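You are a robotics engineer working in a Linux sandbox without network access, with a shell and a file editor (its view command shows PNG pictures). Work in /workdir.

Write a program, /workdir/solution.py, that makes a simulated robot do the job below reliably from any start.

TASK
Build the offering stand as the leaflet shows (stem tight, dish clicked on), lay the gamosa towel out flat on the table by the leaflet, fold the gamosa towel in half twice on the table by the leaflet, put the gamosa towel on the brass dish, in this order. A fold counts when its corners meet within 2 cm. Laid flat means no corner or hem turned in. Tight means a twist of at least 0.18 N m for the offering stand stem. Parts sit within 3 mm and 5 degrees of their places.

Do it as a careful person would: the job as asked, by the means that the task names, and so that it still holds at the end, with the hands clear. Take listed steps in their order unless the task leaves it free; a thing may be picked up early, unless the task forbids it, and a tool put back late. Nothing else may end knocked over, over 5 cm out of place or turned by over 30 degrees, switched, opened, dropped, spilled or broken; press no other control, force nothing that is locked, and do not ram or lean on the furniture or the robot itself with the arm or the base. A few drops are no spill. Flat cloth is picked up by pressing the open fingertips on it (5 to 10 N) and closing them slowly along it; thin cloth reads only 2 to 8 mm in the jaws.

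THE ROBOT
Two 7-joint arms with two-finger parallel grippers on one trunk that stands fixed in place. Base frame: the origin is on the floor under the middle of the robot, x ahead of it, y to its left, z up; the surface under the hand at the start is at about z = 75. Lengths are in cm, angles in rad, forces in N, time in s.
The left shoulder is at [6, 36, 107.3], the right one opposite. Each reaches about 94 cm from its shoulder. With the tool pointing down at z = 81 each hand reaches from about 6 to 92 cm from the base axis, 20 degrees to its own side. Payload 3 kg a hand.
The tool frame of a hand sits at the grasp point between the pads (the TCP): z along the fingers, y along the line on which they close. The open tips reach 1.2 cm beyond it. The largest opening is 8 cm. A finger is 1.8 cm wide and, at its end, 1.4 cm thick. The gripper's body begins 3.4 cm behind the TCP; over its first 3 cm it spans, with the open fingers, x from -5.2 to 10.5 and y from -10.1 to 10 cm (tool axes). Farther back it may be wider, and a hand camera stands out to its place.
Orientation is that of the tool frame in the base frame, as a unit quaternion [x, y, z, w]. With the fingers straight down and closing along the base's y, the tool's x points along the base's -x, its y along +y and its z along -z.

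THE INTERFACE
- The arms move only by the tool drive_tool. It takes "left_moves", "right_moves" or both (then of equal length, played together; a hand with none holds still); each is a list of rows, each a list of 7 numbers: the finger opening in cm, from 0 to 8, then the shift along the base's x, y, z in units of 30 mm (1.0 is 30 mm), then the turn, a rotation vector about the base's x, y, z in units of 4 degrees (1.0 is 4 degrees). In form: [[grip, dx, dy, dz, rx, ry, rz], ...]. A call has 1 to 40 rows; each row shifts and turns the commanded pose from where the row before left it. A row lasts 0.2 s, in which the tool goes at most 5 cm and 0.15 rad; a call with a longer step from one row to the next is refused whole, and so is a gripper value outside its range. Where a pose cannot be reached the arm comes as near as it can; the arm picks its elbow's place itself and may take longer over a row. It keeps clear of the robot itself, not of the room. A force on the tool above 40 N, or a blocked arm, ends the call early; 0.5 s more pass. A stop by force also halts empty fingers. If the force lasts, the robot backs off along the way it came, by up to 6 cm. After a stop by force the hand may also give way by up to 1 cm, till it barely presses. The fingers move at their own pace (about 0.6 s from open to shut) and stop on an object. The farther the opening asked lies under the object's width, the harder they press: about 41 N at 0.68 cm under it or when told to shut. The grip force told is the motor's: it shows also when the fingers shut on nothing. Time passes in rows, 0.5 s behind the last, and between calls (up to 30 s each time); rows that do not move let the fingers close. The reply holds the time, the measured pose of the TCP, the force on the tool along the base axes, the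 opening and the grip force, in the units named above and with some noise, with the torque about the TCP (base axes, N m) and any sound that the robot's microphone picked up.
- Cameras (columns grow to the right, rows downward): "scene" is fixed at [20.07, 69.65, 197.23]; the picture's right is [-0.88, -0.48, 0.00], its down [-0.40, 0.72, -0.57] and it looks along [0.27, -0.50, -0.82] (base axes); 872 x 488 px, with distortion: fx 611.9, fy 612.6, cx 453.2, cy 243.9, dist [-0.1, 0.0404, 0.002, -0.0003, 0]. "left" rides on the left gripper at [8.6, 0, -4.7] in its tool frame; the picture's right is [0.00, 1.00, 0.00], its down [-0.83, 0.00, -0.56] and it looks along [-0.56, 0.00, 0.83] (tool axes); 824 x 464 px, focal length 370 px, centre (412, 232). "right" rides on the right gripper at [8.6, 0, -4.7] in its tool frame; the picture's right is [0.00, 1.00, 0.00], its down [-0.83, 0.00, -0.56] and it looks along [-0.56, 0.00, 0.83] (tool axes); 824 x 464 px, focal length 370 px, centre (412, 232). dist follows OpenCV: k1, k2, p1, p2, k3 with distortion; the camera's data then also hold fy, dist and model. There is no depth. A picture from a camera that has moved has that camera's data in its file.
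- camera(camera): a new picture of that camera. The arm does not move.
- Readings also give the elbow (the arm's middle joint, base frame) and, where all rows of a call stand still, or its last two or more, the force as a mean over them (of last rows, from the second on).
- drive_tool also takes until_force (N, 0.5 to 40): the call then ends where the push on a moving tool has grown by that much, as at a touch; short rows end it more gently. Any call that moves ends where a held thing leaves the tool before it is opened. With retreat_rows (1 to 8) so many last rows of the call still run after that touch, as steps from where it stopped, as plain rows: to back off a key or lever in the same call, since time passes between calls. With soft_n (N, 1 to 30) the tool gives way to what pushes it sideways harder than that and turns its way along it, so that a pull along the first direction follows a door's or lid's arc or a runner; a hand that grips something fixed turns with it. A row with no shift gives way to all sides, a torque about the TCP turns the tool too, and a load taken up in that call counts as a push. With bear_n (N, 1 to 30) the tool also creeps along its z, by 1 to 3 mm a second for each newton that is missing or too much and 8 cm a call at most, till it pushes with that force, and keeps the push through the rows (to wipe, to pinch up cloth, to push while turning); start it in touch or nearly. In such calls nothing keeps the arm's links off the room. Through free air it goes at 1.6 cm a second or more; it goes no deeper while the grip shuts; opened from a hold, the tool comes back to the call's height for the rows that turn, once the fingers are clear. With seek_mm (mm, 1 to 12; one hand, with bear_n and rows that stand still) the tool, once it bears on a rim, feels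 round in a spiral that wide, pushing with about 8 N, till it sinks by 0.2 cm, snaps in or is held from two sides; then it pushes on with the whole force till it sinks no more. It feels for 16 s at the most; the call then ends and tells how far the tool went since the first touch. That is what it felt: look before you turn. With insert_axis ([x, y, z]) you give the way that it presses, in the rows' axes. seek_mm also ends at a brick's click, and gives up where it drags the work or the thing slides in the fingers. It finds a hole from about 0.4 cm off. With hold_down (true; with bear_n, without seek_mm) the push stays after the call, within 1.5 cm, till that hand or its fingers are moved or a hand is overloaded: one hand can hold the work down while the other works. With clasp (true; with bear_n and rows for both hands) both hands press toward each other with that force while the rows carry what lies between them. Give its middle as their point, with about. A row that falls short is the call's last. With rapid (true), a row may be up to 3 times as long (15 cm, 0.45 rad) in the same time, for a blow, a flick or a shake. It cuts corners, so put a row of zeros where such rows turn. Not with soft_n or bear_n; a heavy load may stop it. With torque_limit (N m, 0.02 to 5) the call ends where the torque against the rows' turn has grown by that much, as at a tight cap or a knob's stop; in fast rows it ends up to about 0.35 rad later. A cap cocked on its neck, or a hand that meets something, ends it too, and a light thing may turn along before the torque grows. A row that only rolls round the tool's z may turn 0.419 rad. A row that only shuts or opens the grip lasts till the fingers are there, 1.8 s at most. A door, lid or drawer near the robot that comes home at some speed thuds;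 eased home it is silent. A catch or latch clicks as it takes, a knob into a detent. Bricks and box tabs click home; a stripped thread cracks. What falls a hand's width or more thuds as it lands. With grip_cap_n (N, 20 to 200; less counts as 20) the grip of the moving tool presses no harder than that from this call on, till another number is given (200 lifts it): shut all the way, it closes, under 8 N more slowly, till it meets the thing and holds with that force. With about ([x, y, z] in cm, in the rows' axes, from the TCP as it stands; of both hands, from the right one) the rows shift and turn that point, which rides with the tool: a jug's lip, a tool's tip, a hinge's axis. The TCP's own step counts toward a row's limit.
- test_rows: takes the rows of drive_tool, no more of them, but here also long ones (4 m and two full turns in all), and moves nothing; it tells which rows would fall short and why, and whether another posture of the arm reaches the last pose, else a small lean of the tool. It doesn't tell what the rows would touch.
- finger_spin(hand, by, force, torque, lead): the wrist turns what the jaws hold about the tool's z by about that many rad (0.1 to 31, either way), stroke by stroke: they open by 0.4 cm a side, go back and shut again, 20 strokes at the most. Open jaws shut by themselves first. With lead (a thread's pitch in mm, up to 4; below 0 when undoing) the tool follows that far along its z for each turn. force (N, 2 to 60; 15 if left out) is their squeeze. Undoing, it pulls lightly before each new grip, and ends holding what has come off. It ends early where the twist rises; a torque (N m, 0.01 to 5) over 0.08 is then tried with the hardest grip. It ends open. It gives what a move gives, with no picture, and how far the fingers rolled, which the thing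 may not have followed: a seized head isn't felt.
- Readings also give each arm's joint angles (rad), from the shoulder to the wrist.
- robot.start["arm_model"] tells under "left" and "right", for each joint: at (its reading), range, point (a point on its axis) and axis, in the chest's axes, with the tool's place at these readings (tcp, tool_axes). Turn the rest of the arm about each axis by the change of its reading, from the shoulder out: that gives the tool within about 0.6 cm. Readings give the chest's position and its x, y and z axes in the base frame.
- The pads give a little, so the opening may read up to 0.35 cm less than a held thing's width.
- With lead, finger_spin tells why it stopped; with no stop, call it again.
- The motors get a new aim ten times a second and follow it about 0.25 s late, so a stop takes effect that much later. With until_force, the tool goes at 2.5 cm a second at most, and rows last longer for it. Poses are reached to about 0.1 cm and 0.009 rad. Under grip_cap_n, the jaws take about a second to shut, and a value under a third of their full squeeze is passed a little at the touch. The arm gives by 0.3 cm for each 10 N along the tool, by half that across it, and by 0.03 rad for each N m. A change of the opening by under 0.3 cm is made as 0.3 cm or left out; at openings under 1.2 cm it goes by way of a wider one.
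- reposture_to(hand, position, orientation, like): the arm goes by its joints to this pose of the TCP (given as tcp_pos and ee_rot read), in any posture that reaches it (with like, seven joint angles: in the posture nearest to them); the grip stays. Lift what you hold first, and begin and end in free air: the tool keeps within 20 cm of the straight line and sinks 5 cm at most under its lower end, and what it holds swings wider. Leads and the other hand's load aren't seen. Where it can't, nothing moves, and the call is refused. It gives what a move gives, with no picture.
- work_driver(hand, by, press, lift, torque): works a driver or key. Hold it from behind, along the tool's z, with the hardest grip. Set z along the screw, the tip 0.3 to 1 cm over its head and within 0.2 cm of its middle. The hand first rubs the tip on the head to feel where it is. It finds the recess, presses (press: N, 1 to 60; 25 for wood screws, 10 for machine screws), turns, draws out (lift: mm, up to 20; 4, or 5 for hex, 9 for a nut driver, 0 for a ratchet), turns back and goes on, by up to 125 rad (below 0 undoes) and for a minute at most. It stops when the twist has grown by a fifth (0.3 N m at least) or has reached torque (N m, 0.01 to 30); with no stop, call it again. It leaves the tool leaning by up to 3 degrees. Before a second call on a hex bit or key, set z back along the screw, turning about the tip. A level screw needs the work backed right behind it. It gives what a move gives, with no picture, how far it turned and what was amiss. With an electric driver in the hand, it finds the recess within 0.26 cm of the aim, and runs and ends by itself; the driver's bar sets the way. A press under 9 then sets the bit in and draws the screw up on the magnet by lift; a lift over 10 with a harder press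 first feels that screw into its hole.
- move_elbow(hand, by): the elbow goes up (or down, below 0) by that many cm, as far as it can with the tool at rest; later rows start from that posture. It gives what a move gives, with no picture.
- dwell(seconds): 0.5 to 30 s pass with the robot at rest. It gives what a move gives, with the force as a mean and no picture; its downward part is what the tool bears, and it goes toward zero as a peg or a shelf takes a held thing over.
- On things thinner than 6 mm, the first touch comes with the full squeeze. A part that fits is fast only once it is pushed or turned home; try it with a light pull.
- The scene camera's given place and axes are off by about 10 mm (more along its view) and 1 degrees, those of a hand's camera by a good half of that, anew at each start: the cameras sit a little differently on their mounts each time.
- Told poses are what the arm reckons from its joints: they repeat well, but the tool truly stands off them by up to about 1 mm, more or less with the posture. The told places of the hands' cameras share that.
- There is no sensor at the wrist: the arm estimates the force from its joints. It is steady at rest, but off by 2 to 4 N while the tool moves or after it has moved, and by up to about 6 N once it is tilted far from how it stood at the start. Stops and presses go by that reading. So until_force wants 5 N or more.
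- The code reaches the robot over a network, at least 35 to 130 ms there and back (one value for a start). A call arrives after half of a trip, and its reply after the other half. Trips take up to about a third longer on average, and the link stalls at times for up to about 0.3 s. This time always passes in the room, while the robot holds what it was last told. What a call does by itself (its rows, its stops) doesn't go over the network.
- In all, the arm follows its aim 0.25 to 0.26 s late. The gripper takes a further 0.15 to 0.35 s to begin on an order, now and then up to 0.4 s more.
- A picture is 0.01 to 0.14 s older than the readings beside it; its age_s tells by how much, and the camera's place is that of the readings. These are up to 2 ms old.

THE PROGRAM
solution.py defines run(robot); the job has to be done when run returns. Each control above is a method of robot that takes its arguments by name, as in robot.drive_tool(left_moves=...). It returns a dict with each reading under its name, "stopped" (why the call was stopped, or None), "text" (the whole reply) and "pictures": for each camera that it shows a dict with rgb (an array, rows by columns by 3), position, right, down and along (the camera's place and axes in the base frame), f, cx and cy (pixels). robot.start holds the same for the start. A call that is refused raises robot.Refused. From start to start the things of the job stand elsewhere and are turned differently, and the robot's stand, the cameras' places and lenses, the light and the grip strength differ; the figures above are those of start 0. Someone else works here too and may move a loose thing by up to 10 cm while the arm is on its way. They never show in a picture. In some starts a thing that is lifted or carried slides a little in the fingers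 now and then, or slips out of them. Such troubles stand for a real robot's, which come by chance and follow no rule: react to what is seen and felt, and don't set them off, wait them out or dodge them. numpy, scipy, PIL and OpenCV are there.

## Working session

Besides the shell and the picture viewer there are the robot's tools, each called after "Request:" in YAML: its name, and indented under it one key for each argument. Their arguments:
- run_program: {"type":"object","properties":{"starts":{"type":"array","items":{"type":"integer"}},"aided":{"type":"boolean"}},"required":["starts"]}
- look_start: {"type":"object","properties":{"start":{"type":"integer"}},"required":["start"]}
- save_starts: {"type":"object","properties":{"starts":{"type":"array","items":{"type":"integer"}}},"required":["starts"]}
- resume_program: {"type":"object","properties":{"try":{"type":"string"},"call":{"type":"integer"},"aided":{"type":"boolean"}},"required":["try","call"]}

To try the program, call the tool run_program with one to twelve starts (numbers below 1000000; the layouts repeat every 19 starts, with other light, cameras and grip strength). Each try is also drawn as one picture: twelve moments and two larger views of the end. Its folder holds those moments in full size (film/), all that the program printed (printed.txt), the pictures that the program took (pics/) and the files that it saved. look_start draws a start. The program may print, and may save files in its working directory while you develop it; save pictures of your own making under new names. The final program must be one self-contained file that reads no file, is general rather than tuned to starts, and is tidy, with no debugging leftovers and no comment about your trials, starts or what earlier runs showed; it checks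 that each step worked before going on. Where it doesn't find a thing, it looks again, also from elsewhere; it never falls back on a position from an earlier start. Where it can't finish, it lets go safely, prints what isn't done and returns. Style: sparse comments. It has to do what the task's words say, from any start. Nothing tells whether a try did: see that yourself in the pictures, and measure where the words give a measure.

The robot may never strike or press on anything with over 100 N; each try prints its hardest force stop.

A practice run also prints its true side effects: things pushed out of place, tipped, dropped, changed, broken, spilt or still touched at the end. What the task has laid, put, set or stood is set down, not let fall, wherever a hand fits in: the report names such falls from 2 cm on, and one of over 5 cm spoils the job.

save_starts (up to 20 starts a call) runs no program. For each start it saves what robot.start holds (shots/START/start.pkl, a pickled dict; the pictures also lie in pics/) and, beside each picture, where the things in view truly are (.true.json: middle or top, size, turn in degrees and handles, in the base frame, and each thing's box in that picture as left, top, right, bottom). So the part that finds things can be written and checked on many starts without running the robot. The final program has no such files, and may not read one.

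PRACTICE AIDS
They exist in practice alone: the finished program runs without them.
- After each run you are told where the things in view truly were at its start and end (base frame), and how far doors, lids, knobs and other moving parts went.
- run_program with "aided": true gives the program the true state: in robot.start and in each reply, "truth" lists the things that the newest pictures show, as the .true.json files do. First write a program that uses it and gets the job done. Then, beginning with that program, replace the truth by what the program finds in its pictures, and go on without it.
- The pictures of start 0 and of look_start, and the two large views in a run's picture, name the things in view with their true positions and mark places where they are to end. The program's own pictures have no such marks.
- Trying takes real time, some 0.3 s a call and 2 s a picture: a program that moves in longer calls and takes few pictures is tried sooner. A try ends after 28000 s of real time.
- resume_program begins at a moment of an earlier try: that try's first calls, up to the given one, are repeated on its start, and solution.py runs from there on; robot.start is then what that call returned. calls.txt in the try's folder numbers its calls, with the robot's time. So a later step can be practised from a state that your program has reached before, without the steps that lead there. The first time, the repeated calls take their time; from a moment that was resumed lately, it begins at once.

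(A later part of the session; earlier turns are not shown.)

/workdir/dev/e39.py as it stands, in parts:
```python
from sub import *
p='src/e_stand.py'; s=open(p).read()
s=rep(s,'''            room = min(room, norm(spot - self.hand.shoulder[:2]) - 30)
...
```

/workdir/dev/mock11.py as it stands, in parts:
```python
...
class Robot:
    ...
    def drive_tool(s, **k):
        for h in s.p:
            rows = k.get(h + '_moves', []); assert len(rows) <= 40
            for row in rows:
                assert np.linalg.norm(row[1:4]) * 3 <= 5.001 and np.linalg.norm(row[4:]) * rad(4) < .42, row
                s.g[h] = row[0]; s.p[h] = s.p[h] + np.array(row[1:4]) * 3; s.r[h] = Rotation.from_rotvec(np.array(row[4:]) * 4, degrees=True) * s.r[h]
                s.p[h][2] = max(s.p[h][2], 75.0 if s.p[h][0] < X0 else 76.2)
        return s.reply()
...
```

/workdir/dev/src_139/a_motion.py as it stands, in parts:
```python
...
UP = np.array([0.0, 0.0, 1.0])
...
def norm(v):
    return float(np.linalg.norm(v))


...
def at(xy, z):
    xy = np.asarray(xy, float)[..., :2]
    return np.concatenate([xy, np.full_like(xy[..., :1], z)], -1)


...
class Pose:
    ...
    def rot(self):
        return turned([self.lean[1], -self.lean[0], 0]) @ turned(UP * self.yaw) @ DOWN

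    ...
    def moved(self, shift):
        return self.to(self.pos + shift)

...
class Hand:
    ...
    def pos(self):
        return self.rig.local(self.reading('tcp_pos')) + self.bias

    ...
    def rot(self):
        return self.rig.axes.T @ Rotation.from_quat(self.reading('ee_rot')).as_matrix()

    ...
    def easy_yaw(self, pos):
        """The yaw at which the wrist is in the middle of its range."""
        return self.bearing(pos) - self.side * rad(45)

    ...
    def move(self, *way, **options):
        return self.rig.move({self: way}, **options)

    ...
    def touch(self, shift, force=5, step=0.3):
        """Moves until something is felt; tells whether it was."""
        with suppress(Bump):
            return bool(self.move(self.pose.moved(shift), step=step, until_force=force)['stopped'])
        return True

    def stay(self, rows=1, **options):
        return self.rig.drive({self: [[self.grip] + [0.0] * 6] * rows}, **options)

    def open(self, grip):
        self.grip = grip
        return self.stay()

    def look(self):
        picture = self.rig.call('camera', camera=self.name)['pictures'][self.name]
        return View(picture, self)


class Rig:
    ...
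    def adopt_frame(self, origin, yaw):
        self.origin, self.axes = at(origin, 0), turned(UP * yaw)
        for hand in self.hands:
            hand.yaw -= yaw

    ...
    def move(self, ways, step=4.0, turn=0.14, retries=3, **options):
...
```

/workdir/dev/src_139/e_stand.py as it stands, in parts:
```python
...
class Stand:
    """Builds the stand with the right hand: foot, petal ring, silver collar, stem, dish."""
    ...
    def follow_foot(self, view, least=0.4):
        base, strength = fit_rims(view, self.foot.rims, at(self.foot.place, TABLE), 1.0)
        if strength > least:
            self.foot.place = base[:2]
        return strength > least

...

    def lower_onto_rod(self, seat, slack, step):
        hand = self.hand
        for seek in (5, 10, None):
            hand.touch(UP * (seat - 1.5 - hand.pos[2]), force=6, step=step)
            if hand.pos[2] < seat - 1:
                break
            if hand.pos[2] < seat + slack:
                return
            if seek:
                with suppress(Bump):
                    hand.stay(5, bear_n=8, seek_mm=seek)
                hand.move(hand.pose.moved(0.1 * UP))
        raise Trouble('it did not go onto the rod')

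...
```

View /workdir/tmp/a.png

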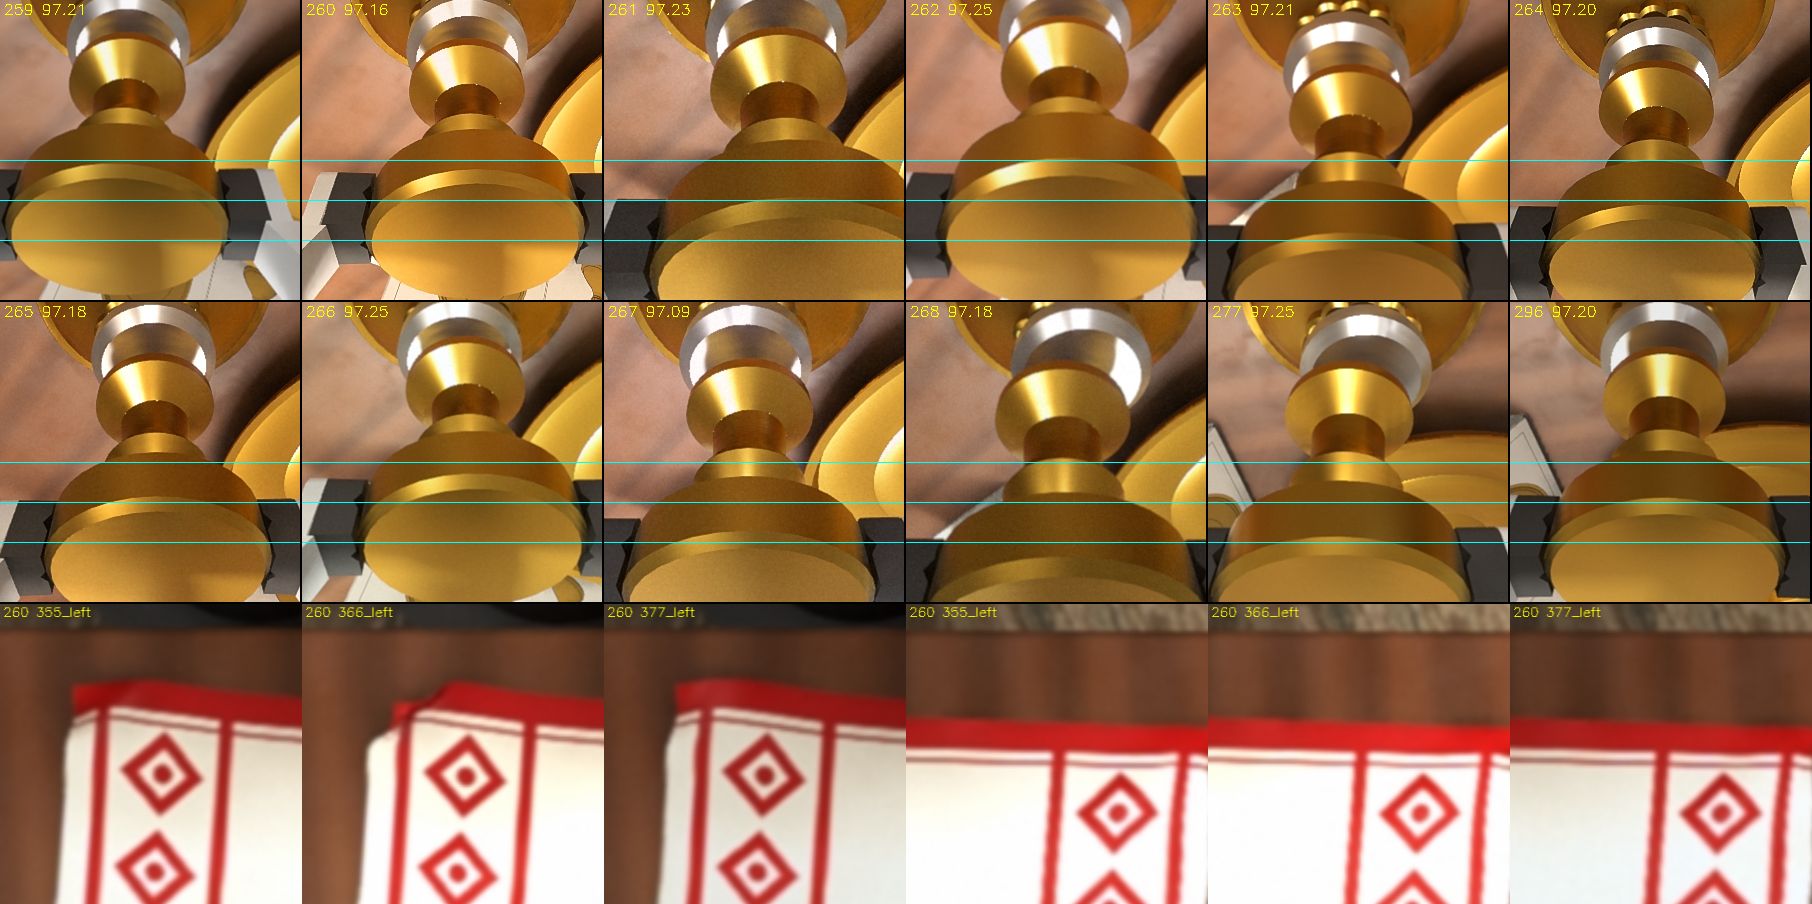

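```bash
cd /workdir; cat > solution.py <<'E'
def show(robot, tag, r):
    print(tag, r['right_tcp_pos'], r['right_force'], r['right_finger_gap'], r.get('stopped'), [l for l in r['text'].split('\n') if ':' not in l[:22]][:4])
    t = robot.camera(camera='right').get('truth')
    print('   ', [x for x in t if any(k in str(x)[:60] for k in ('stem', 'foot'))])
def run(robot):
    show(robot, 'start', robot.start)
    z = [0.0] * 7
    show(robot, 'seek', robot.drive_tool(right_moves=[z] * 5, bear_n=8, seek_mm=5))
    show(robot, 'press', robot.drive_tool(right_moves=[z] * 5, bear_n=12))
    show(robot, 'lift', robot.drive_tool(right_moves=[[0, 0, 0, 0.1, 0, 0, 0]] * 5 + [z] * 3))
E
```

```text
(no output)
```

Request:
resume_program:
  try: "144_start264"
  call: 101
  aided: true

```text
start 264: the program ran to its end; ended at 166 s after 7 calls; force stops 0; side effects: xo stem is still touched; picture: runs/145_start264/film.png
truly, at the start (base frame, cm): offering stand foot middle [49.1, -34.8, 80.3], turned -89.0 degrees; petal ring middle [34.0, -23.8, 75.6], turned -11.0 degrees; silver collar middle [32.2, -31.8, 76.0], turned 1.0 degrees; offering stand stem middle [33.1, -42.2, 77.4], turned -157.0 degrees; brass dish middle [49.0, -9.0, 76.7], turned -90.0 degrees; gamosa towel middle [42.5, 21.8, 76.9], its own corners [[36.2, 25.7, 76.1], [36.1, 12.8, 78.3], [45.0, 7.1, 76.1], [48.4, 26.8, 75.1]], 28% lying open; table by the leaflet top [49.5, -5.0, 75.0], turned -90.0 degrees; brass dish top [49.0, -9.0, 76.5], turned -90.0 degrees; offering stand leaflet middle [75.0, -5.0, 88.3], turned -90.0 degrees
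truly, at the end (base frame, cm): offering stand foot middle [48.8, -34.8, 80.3], turned -88.0 degrees; petal ring middle [48.8, -34.9, 82.0], turned -4.0 degrees; silver collar middle [48.9, -34.8, 83.6], turned 2.0 degrees; offering stand stem middle [48.9, -34.8, 89.6], turned -111.0 degrees; brass dish middle [49.0, -9.0, 76.7], turned -90.0 degrees; gamosa towel middle [42.5, 21.8, 76.9], its own corners [[36.2, 25.7, 76.1], [36.1, 12.8, 78.3], [45.0, 7.1, 76.1], [48.4, 26.8, 75.1]], 28% lying open; table by the leaflet top [49.5, -5.0, 75.0], turned -90.0 degrees; brass dish top [49.0, -9.0, 76.5], turned -90.0 degrees; offering stand leaflet middle [75.0, -5.0, 88.3], turned -90.0 degrees
start [49.02, -35.31, 91.61] [1.2, 0.9, -2.1] 5.26 stopped in row 6 (right hand): the force on the tool changed by as much as was asked; the commanded pose now lies on the row's line, as far along as the tool got ["right joints allow a turn about the tool's z of: [3.316, -2.967]", "stopped in row 6 (right hand): the force on the tool changed by as much as was asked; the commanded pose now lies on the row's line, as far along as the tool got"]
    [{'name': 'offering stand foot', 'centre': [49.0, -35.4, 80.3], 'size': [15.0, 15.0, 10.7], 'yaw': -89.0, 'tilt': 0, 'foot_top_z': [75.0, 85.7]}, {'name': 'offering stand stem', 'centre': [49.0, -35.4, 88.5], 'size': [5.4, 5.4, 6.6], 'yaw': -111.0, 'tilt': 0, 'foot_top_z': [85.2, 91.8]}]
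seek [48.94, -34.77, 91.59] [-3.4, -0.2, 3.1] 5.26 None ["right joints allow a turn about the tool's z of: [2.618, -2.967]", 'the right tool went since the first touch: [-0.05, 0.54, -0.01]']
    [{'name': 'offering stand foot', 'centre': [48.9, -34.8, 80.3], 'size': [15.0, 15.0, 10.7], 'yaw': -88.0, 'tilt': 0, 'foot_top_z': [75.0, 85.7]}, {'name': 'offering stand stem', 'centre': [48.9, -34.8, 88.5], 'size': [5.4, 5.4, 6.6], 'yaw': -111.0, 'tilt': 0, 'foot_top_z': [85.2, 91.8]}]
press [48.95, -34.77, 91.59] [-5.9, 0.0, 10.8] 5.26 None ["right joints allow a turn about the tool's z of: [2.618, -2.967]"]
    [{'name': 'offering stand foot', 'centre': [49.0, -34.8, 80.3], 'size': [15.0, 15.0, 10.7], 'yaw': -88.0, 'tilt': 0, 'foot_top_z': [75.0, 85.7]}, {'name': 'offering stand stem', 'centre': [49.0, -34.8, 88.5], 'size': [5.4, 5.4, 6.6], 'yaw': -111.0, 'tilt': 0, 'foot_top_z': [85.2, 91.8]}]
lift [48.96, -34.76, 92.67] [1.2, 0.0, -3.0] 5.26 None ["right joints allow a turn about the tool's z of: [2.793, -2.967]"]
    [{'name': 'offering stand foot', 'centre': [48.8, -34.8, 80.3], 'size': [15.0, 15.0, 10.7], 'yaw': -88.0, 'tilt': 0, 'foot_top_z': [75.0, 85.7]}, {'name': 'offering stand stem', 'centre': [48.9, -34.8, 89.6], 'size': [5.4, 5.4, 6.6], 'yaw': -111.0, 'tilt': 0, 'foot_top_z': [86.3, 92.9]}]
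```

```bash
cd /workdir; cp dev/clean_144.py solution.py; d=$(ls -dt runs/* | head -1); echo $d; cat $d/printed.txt | cut -c1-900
```

```text
runs/145_start264
start [49.02, -35.31, 91.61] [1.2, 0.9, -2.1] 5.26 stopped in row 6 (right hand): the force on the tool changed by as much as was asked; the commanded pose now lies on the row's line, as far along as the tool got ["right joints allow a turn about the tool's z of: [3.316, -2.967]", "stopped in row 6 (right hand): the force on the tool changed by as much as was asked; the commanded pose now lies on the row's line, as far along as the tool got"]
    [{'name': 'offering stand foot', 'centre': [49.0, -35.4, 80.3], 'size': [15.0, 15.0, 10.7], 'yaw': -89.0, 'tilt': 0, 'foot_top_z': [75.0, 85.7]}, {'name': 'offering stand stem', 'centre': [49.0, -35.4, 88.5], 'size': [5.4, 5.4, 6.6], 'yaw': -111.0, 'tilt': 0, 'foot_top_z': [85.2, 91.8]}]
seek [48.94, -34.77, 91.59] [-3.4, -0.2, 3.1] 5.26 None ["right joints allow a turn about the tool's z of: [2.618, -2.967]", 'the right tool went since the first touch: [-0.05, 0.54, -0.01]']
    [{'name': 'offering stand foot', 'centre': [48.9, -34.8, 80.3], 'size': [15.0, 15.0, 10.7], 'yaw': -88.0, 'tilt': 0, 'foot_top_z': [75.0, 85.7]}, {'name': 'offering stand stem', 'centre': [48.9, -34.8, 88.5], 'size': [5.4, 5.4, 6.6], 'yaw': -111.0, 'tilt': 0, 'foot_top_z': [85.2, 91.8]}]
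press [48.95, -34.77, 91.59] [-5.9, 0.0, 10.8] 5.26 None ["right joints allow a turn about the tool's z of: [2.618, -2.967]"]
    [{'name': 'offering stand foot', 'centre': [49.0, -34.8, 80.3], 'size': [15.0, 15.0, 10.7], 'yaw': -88.0, 'tilt': 0, 'foot_top_z': [75.0, 85.7]}, {'name': 'offering stand stem', 'centre': [49.0, -34.8, 88.5], 'size': [5.4, 5.4, 6.6], 'yaw': -111.0, 'tilt': 0, 'foot_top_z': [85.2, 91.8]}]
lift [48.96, -34.76, 92.67] [1.2, 0.0, -3.0] 5.26 None ["right joints allow a turn about the tool's z of: [2.793, -2.967]"]
    [{'name': 'offering stand foot', 'centre': [48.8, -34.8, 80.3], 'size': [15.0, 15.0, 10.7], 'yaw': -88.0, 'tilt': 0, 'foot_top_z': [75.0, 85.7]}, {'name': 'offering stand stem', 'centre': [48.9, -34.8, 89.6], 'size': [5.4, 5.4, 6.6], 'yaw': -111.0, 'tilt': 0, 'foot_top_z': [86.3, 92.9]}]
```

```bash
cd /workdir/dev; cp src/e_stand.py e_stand_144.py; python3 - <<'E'
p='src/e_stand.py'; s=open(p).read()
s=s.replace('''    def lower_onto_rod(self, seat, slack, step):
        hand = self.hand
        for seek in (5, 10, None):
''','''    def draws_foot(self):
        """Whether the foot comes along when the held part is drawn aside, as it does with the rod in the hole."""
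        hand = self.hand
        seen = self.follow_foot(hand.look())
        before, pose, aside = self.foot.place, hand.pose.moved(0.08 * UP), hand.rot[:2, 1]
        hand.move(pose, pose.moved(at(aside * math.copysign(0.8, aside @ (before - self.dish.place)), 0)), step=0.2)
        drawn = self.follow_foot(hand.look()) and seen and norm(self.foot.place - before) > 0.4
        if not drawn:
            hand.move(pose, step=0.2)
        hand.touch(-0.6 * UP, force=6, step=0.2)
        return drawn

    def lower_onto_rod(self, seat, slack, step):
        """Goes by the height at the touch and, since a part may have slid in the fingers, then by the foot."""
        hand = self.hand
        for sought, seek in enumerate((5, 10, None)):
''')
s=s.replace('''            if hand.pos[2] < seat + slack:
''','''            if hand.pos[2] < seat + slack or (sought and hand.pos[2] < seat + 1.4 and self.draws_foot()):
''')
open(p,'w').write(s)
E
./build.sh; cp ../solution.py clean_147.py; cd ..; cat >> solution.py <<'E'


def run(robot):
    rig = Rig(robot); rig.adopt_frame(np.array([27.5, -5.0]), 0); s = Stand(rig); h = rig.right
    h.grip = 0; h.yaw = h.easy_yaw(h.pos); s.foot.place = h.pos[:2]; s.dish.place = np.array([21.5, -4.0]); s.held = s.stem
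    def show(tag):
        t = robot.camera(camera='right').get('truth')
        print(tag, h.pos + rig.origin, s.foot.place + rig.origin[:2], [(x['centre'], x['tilt']) for x in t if any(k in x['name'] for k in ('stem', 'foot'))])
    h.stay()
    s.lower_onto_rod(91.2, 0.28, 0.2); show('lowered')
    h.move(h.pose.moved(0.6 * UP), step=0.2)
    print('off the rod:', s.draws_foot()); show('after')
E
```

```text
1956 ../solution.py
```

Request:
resume_program:
  try: "144_start264"
  call: 101
  aided: true

```text
start 264: the program ran to its end; ended at 174 s after 16 calls; force stops 0; side effects: xo stem is still touched; picture: runs/146_start264/film.png
truly, at the start (base frame, cm): offering stand foot middle [49.1, -34.8, 80.3], turned -89.0 degrees; petal ring middle [34.0, -23.8, 75.6], turned -11.0 degrees; silver collar middle [32.2, -31.8, 76.0], turned 1.0 degrees; offering stand stem middle [33.1, -42.2, 77.4], turned -157.0 degrees; brass dish middle [49.0, -9.0, 76.7], turned -90.0 degrees; gamosa towel middle [42.5, 21.8, 76.9], its own corners [[36.2, 25.7, 76.1], [36.1, 12.8, 78.3], [45.0, 7.1, 76.1], [48.4, 26.8, 75.1]], 28% lying open; table by the leaflet top [49.5, -5.0, 75.0], turned -90.0 degrees; brass dish top [49.0, -9.0, 76.5], turned -90.0 degrees; offering stand leaflet middle [75.0, -5.0, 88.3], turned -90.0 degrees
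truly, at the end (base frame, cm): offering stand foot middle [50.3, -36.3, 80.4], turned -87.0 degrees; petal ring middle [50.2, -36.3, 82.0], turned -3.0 degrees; silver collar middle [50.4, -36.2, 83.6], turned 4.0 degrees; offering stand stem middle [50.3, -36.3, 88.5], turned -111.0 degrees; brass dish middle [49.0, -9.0, 76.7], turned -90.0 degrees; gamosa towel middle [42.5, 21.8, 76.9], its own corners [[36.2, 25.7, 76.1], [36.1, 12.8, 78.3], [45.0, 7.1, 76.1], [48.4, 26.8, 75.1]], 28% lying open; table by the leaflet top [49.5, -5.0, 75.0], turned -90.0 degrees; brass dish top [49.0, -9.0, 76.5], turned -90.0 degrees; offering stand leaflet middle [75.0, -5.0, 88.3], turned -90.0 degrees
lowered [ 49.83 -35.53  91.61] [ 50.3325     -35.10166667] [([49.8, -35.6, 80.3], 0), ([49.8, -35.6, 88.5], 0)]
off the rod: True
after [ 50.34 -36.2   91.66] [ 51.06166667 -35.85166667] [([50.3, -36.3, 80.4], 0), ([50.3, -36.3, 88.5], 0)]
```

```bash
cd /workdir; cp dev/clean_147.py solution.py; diff dev/clean_144.py solution.py; d=$(ls -dt runs/* | head -1); echo $d; cat $d/calls.txt | tail -22
```

```text
804a805,816
>     def draws_foot(self):
>         """Whether the foot comes along when the held part is drawn aside, as it does with the rod in the hole."""
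>         hand = self.hand
>         seen = self.follow_foot(hand.look())
>         before, pose, aside = self.foot.place, hand.pose.moved(0.08 * UP), hand.rot[:2, 1]
>         hand.move(pose, pose.moved(at(aside * math.copysign(0.8, aside @ (before - self.dish.place)), 0)), step=0.2)
>         drawn = self.follow_foot(hand.look()) and seen and norm(self.foot.place - before) > 0.4
>         if not drawn:
>             hand.move(pose, step=0.2)
>         hand.touch(-0.6 * UP, force=6, step=0.2)
>         return drawn
> 
805a818
>         """Goes by the height at the touch and, since a part may have slid in the fingers, then by the foot."""
807c820
<         for seek in (5, 10, None):
---
>         for sought, seek in enumerate((5, 10, None)):
811c824
<             if hand.pos[2] < seat + slack:
---
>             if hand.pos[2] < seat + slack or (sought and hand.pos[2] < seat + 1.4 and self.draws_foot()):
runs/146_start264
96 138.3 s drive_tool
97 141.2 s drive_tool
98 141.3 s camera
99 142.2 s drive_tool
100 143.1 s drive_tool
101 144.9 s drive_tool
102 145.8 s drive_tool
103 147.0 s drive_tool
104 164.2 s drive_tool
105 165.1 s drive_tool
106 166.3 s drive_tool
107 166.4 s camera
108 168.1 s drive_tool
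109 168.3 s camera
110 169.4 s drive_tool
111 169.5 s camera
112 170.8 s drive_tool
113 170.9 s camera
114 172.6 s drive_tool
115 172.7 s camera
116 174.0 s drive_tool
117 174.1 s camera
```

```bash
cd /workdir; cmp solution.py dev/clean_147.py && echo same147; python3 -m py_compile solution.py && echo ok; grep -c "def run" solution.py; ls -dt runs/* | head -3
```

```text
same147
ok
1
runs/146_start264
runs/145_start264
runs/144_start296
```

```bash
cd /workdir/runs; for d in $(ls -d 13[6-9]_* 14[0-4]_*); do printf "%s first %s end %s calls %s\n" $d $(stat -c %y $(ls -tr $d/pics/* $d/solution.py | head -1) | cut -c12-19) $(stat -c %y $d/film.png | cut -c12-19) $(wc -l < $d/calls.txt); done; stat -c '%y %n' ../dev/clean_139.py ../dev/clean_144.py; for d in 144_*; do awk -v d=$d '{if($2-p>12 && $4=="drive_tool") printf "%s long call %s; ", d, $1; p=$2}' $d/calls.txt; done; echo
```

```text
136_start228 first 00:00:00 end 00:00:00 calls 376
136_start229 first 00:00:00 end 00:00:00 calls 380
136_start231 first 00:00:00 end 00:00:00 calls 410
136_start232 first 00:00:00 end 00:00:00 calls 382
136_start233 first 00:00:00 end 00:00:00 calls 435
136_start234 first 00:00:00 end 00:00:00 calls 420
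136_start237 first 00:00:00 end 00:00:00 calls 531
136_start238 first 00:00:00 end 00:00:00 calls 415
136_start239 first 00:00:00 end 00:00:00 calls 463
136_start240 first 00:00:00 end 00:00:00 calls 451
136_start244 first 00:00:00 end 00:00:00 calls 357
136_start246 first 00:00:00 end 00:00:00 calls 457
137_start11 first 00:00:00 end 00:00:00 calls 91
137_start9 first 00:00:00 end 00:00:00 calls 85
138_start11 first 00:00:00 end 00:00:00 calls 363
139_start247 first 00:00:00 end 00:00:00 calls 369
139_start248 first 00:00:00 end 00:00:00 calls 369
139_start249 first 00:00:00 end 00:00:00 calls 378
139_start250 first 00:00:00 end 00:00:00 calls 474
139_start251 first 00:00:00 end 00:00:00 calls 370
139_start252 first 00:00:00 end 00:00:00 calls 386
139_start253 first 00:00:00 end 00:00:00 calls 375
139_start254 first 00:00:00 end 00:00:00 calls 401
139_start255 first 00:00:00 end 00:00:00 calls 450
139_start256 first 00:00:00 end 00:00:00 calls 389
139_start257 first 00:00:00 end 00:00:00 calls 591
139_start258 first 00:00:00 end 00:00:00 calls 579
140_start258 first 00:00:00 end 00:00:00 calls 323
141_start258 first 00:00:00 end 00:00:00 calls 452
142_start258 first 00:00:00 end 00:00:00 calls 371
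143_start258 first 00:00:00 end 00:00:00 calls 379
144_start259 first 00:00:00 end 00:00:00 calls 366
144_start260 first 00:00:00 end 00:00:00 calls 429
144_start261 first 00:00:00 end 00:00:00 calls 359
144_start262 first 00:00:00 end 00:00:00 calls 359
144_start263 first 00:00:00 end 00:00:00 calls 371
144_start264 first 00:00:00 end 00:00:00 calls 125
144_start265 first 00:00:00 end 00:00:00 calls 363
144_start266 first 00:00:00 end 00:00:00 calls 392
144_start267 first 00:00:00 end 00:00:00 calls 337
144_start268 first 00:00:00 end 00:00:00 calls 386
144_start277 first 00:00:00 end 00:00:00 calls 386
144_start296 first 00:00:00 end 00:00:00 calls 506
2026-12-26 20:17:23.924382866 +0000 ../dev/clean_139.py
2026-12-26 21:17:40.800657275 +0000 ../dev/clean_144.py
144_start259 long call 96; 144_start262 long call 60; 144_start262 long call 99; 144_start262 long call 205; 144_start264 long call 38; 144_start264 long call 102; 144_start264 long call 105; 144_start268 long call 39; 144_start268 long call 64; 144_start277 long call 58; 144_start277 long call 207; 
```

Request:
run_program:
  starts: [264]

```text
start 264: the program ran to its end; ended at 741 s after 388 calls; force stops 0; side effects: none; picture: runs/147_start264/film.png
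truly, at the start (base frame, cm): offering stand foot middle [49.1, -34.8, 80.3], turned -89.0 degrees; petal ring middle [34.0, -23.8, 75.6], turned -11.0 degrees; silver collar middle [32.2, -31.8, 76.0], turned 1.0 degrees; offering stand stem middle [33.1, -42.2, 77.4], turned -157.0 degrees; brass dish middle [49.0, -9.0, 76.7], turned -90.0 degrees; gamosa towel middle [42.5, 21.8, 76.9], its own corners [[36.2, 25.7, 76.1], [36.1, 12.8, 78.3], [45.0, 7.1, 76.1], [48.4, 26.8, 75.1]], 28% lying open; table by the leaflet top [49.5, -5.0, 75.0], turned -90.0 degrees; brass dish top [49.0, -9.0, 76.5], turned -90.0 degrees; offering stand leaflet middle [75.0, -5.0, 88.3], turned -90.0 degrees
truly, at the end (base frame, cm): offering stand foot middle [48.5, -34.1, 80.3], turned -97.0 degrees; petal ring middle [48.6, -34.1, 82.0], turned -21.0 degrees; silver collar middle [48.5, -34.0, 83.6], turned 0.0 degrees; brass dish middle [48.5, -34.1, 91.7], turned -105.0 degrees; gamosa towel middle [47.8, -32.3, 92.0], its own corners [[47.5, -44.4, 91.7], [47.4, -43.9, 91.9], [45.7, -43.7, 92.4], [47.6, -43.4, 92.3]], 27% lying open; table by the leaflet top [49.5, -5.0, 75.0], turned -90.0 degrees; brass dish top [48.5, -34.1, 91.5], turned -105.0 degrees
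```

```bash
cd /workdir; d=$(ls -d runs/147_* | head -1); echo $d; cat $d/printed.txt; wc -l $d/calls.txt; sed -n 98,114p $d/calls.txt
```

```text
runs/147_start264
388 runs/147_start264/calls.txt
98 153.4 s drive_tool
99 155.3 s drive_tool
100 158.1 s drive_tool
101 158.2 s camera
102 159.3 s drive_tool
103 161.6 s drive_tool
104 162.8 s drive_tool
105 167.3 s drive_tool
106 167.4 s camera
107 169.3 s drive_tool
108 170.2 s drive_tool
109 171.9 s drive_tool
110 175.8 s drive_tool
111 177.9 s drive_tool
112 185.6 s drive_tool
113 185.7 s camera
114 187.2 s drive_tool
```

```bash
cd /workdir; cmp solution.py runs/147_start264/solution.py && echo same; sed -n 84,108p runs/147_start264/calls.txt | tr '\n' ';'; cd dev; timeout 30 python3 t_u.py 147; python3 -c "
import cv2
f=cv2.imread('../runs/147_start264/film.png'); a=cv2.imread('../tmp/a.png')[:324,:448]; f[:324,:448]=a; cv2.imwrite('../tmp/c.png',f)"
```

```text
same
84 137.3 s drive_tool;85 137.4 s test_rows;86 139.5 s drive_tool;87 143.6 s reposture_to;88 143.7 s test_rows;89 145.2 s drive_tool;90 145.3 s camera;91 146.0 s test_rows;92 147.9 s drive_tool;93 148.0 s camera;94 149.1 s drive_tool;95 150.9 s drive_tool;96 151.8 s drive_tool;97 152.6 s drive_tool;98 153.4 s drive_tool;99 155.3 s drive_tool;100 158.1 s drive_tool;101 158.2 s camera;102 159.3 s drive_tool;103 161.6 s drive_tool;104 162.8 s drive_tool;105 167.3 s drive_tool;106 167.4 s camera;107 169.3 s drive_tool;108 170.2 s drive_tool;../runs/147_start264 ['225', '312', '324']
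```

View /workdir/tmp/c.png

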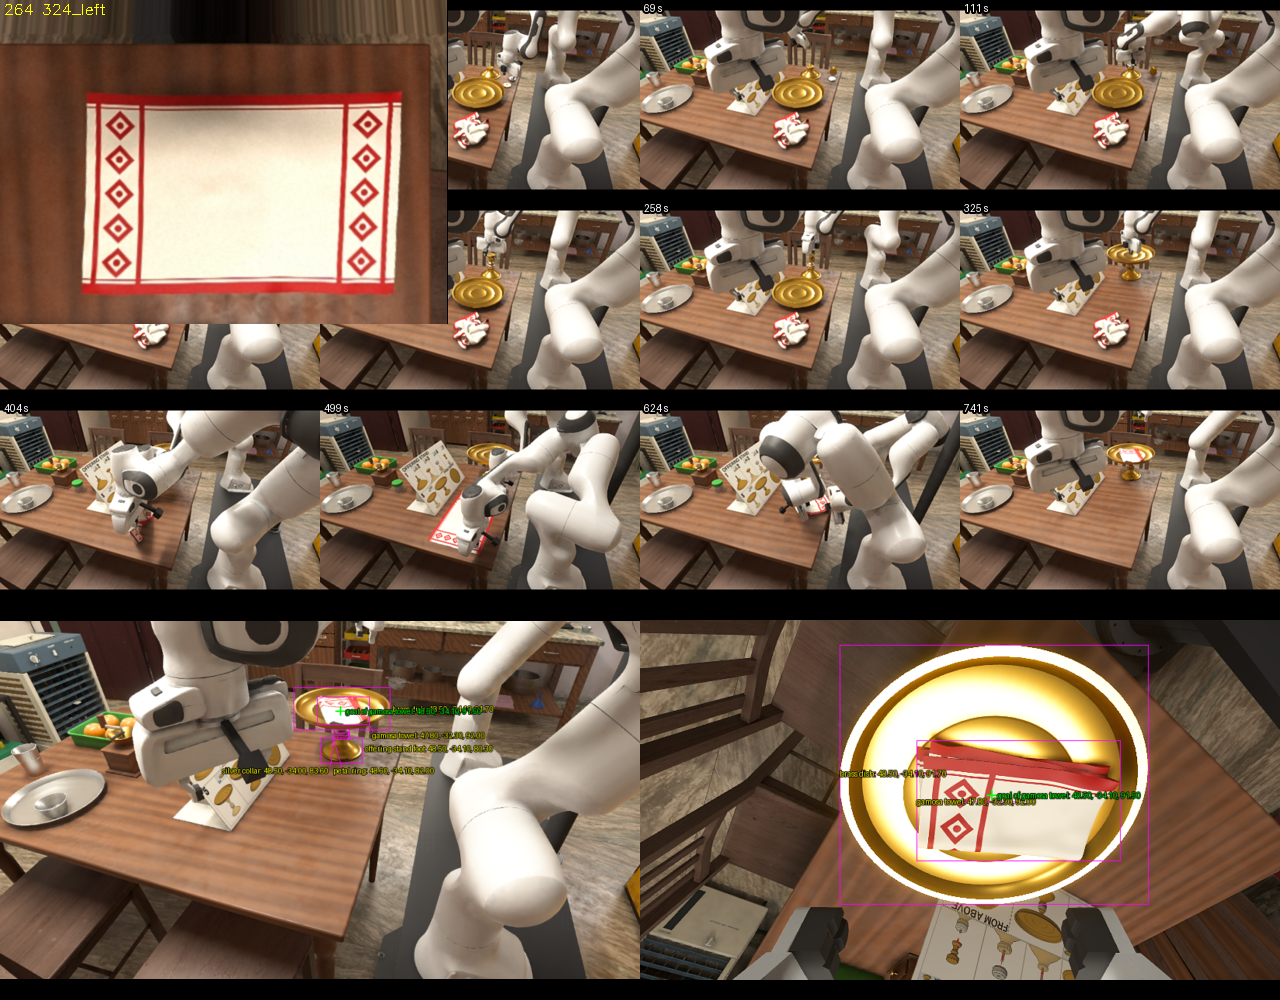

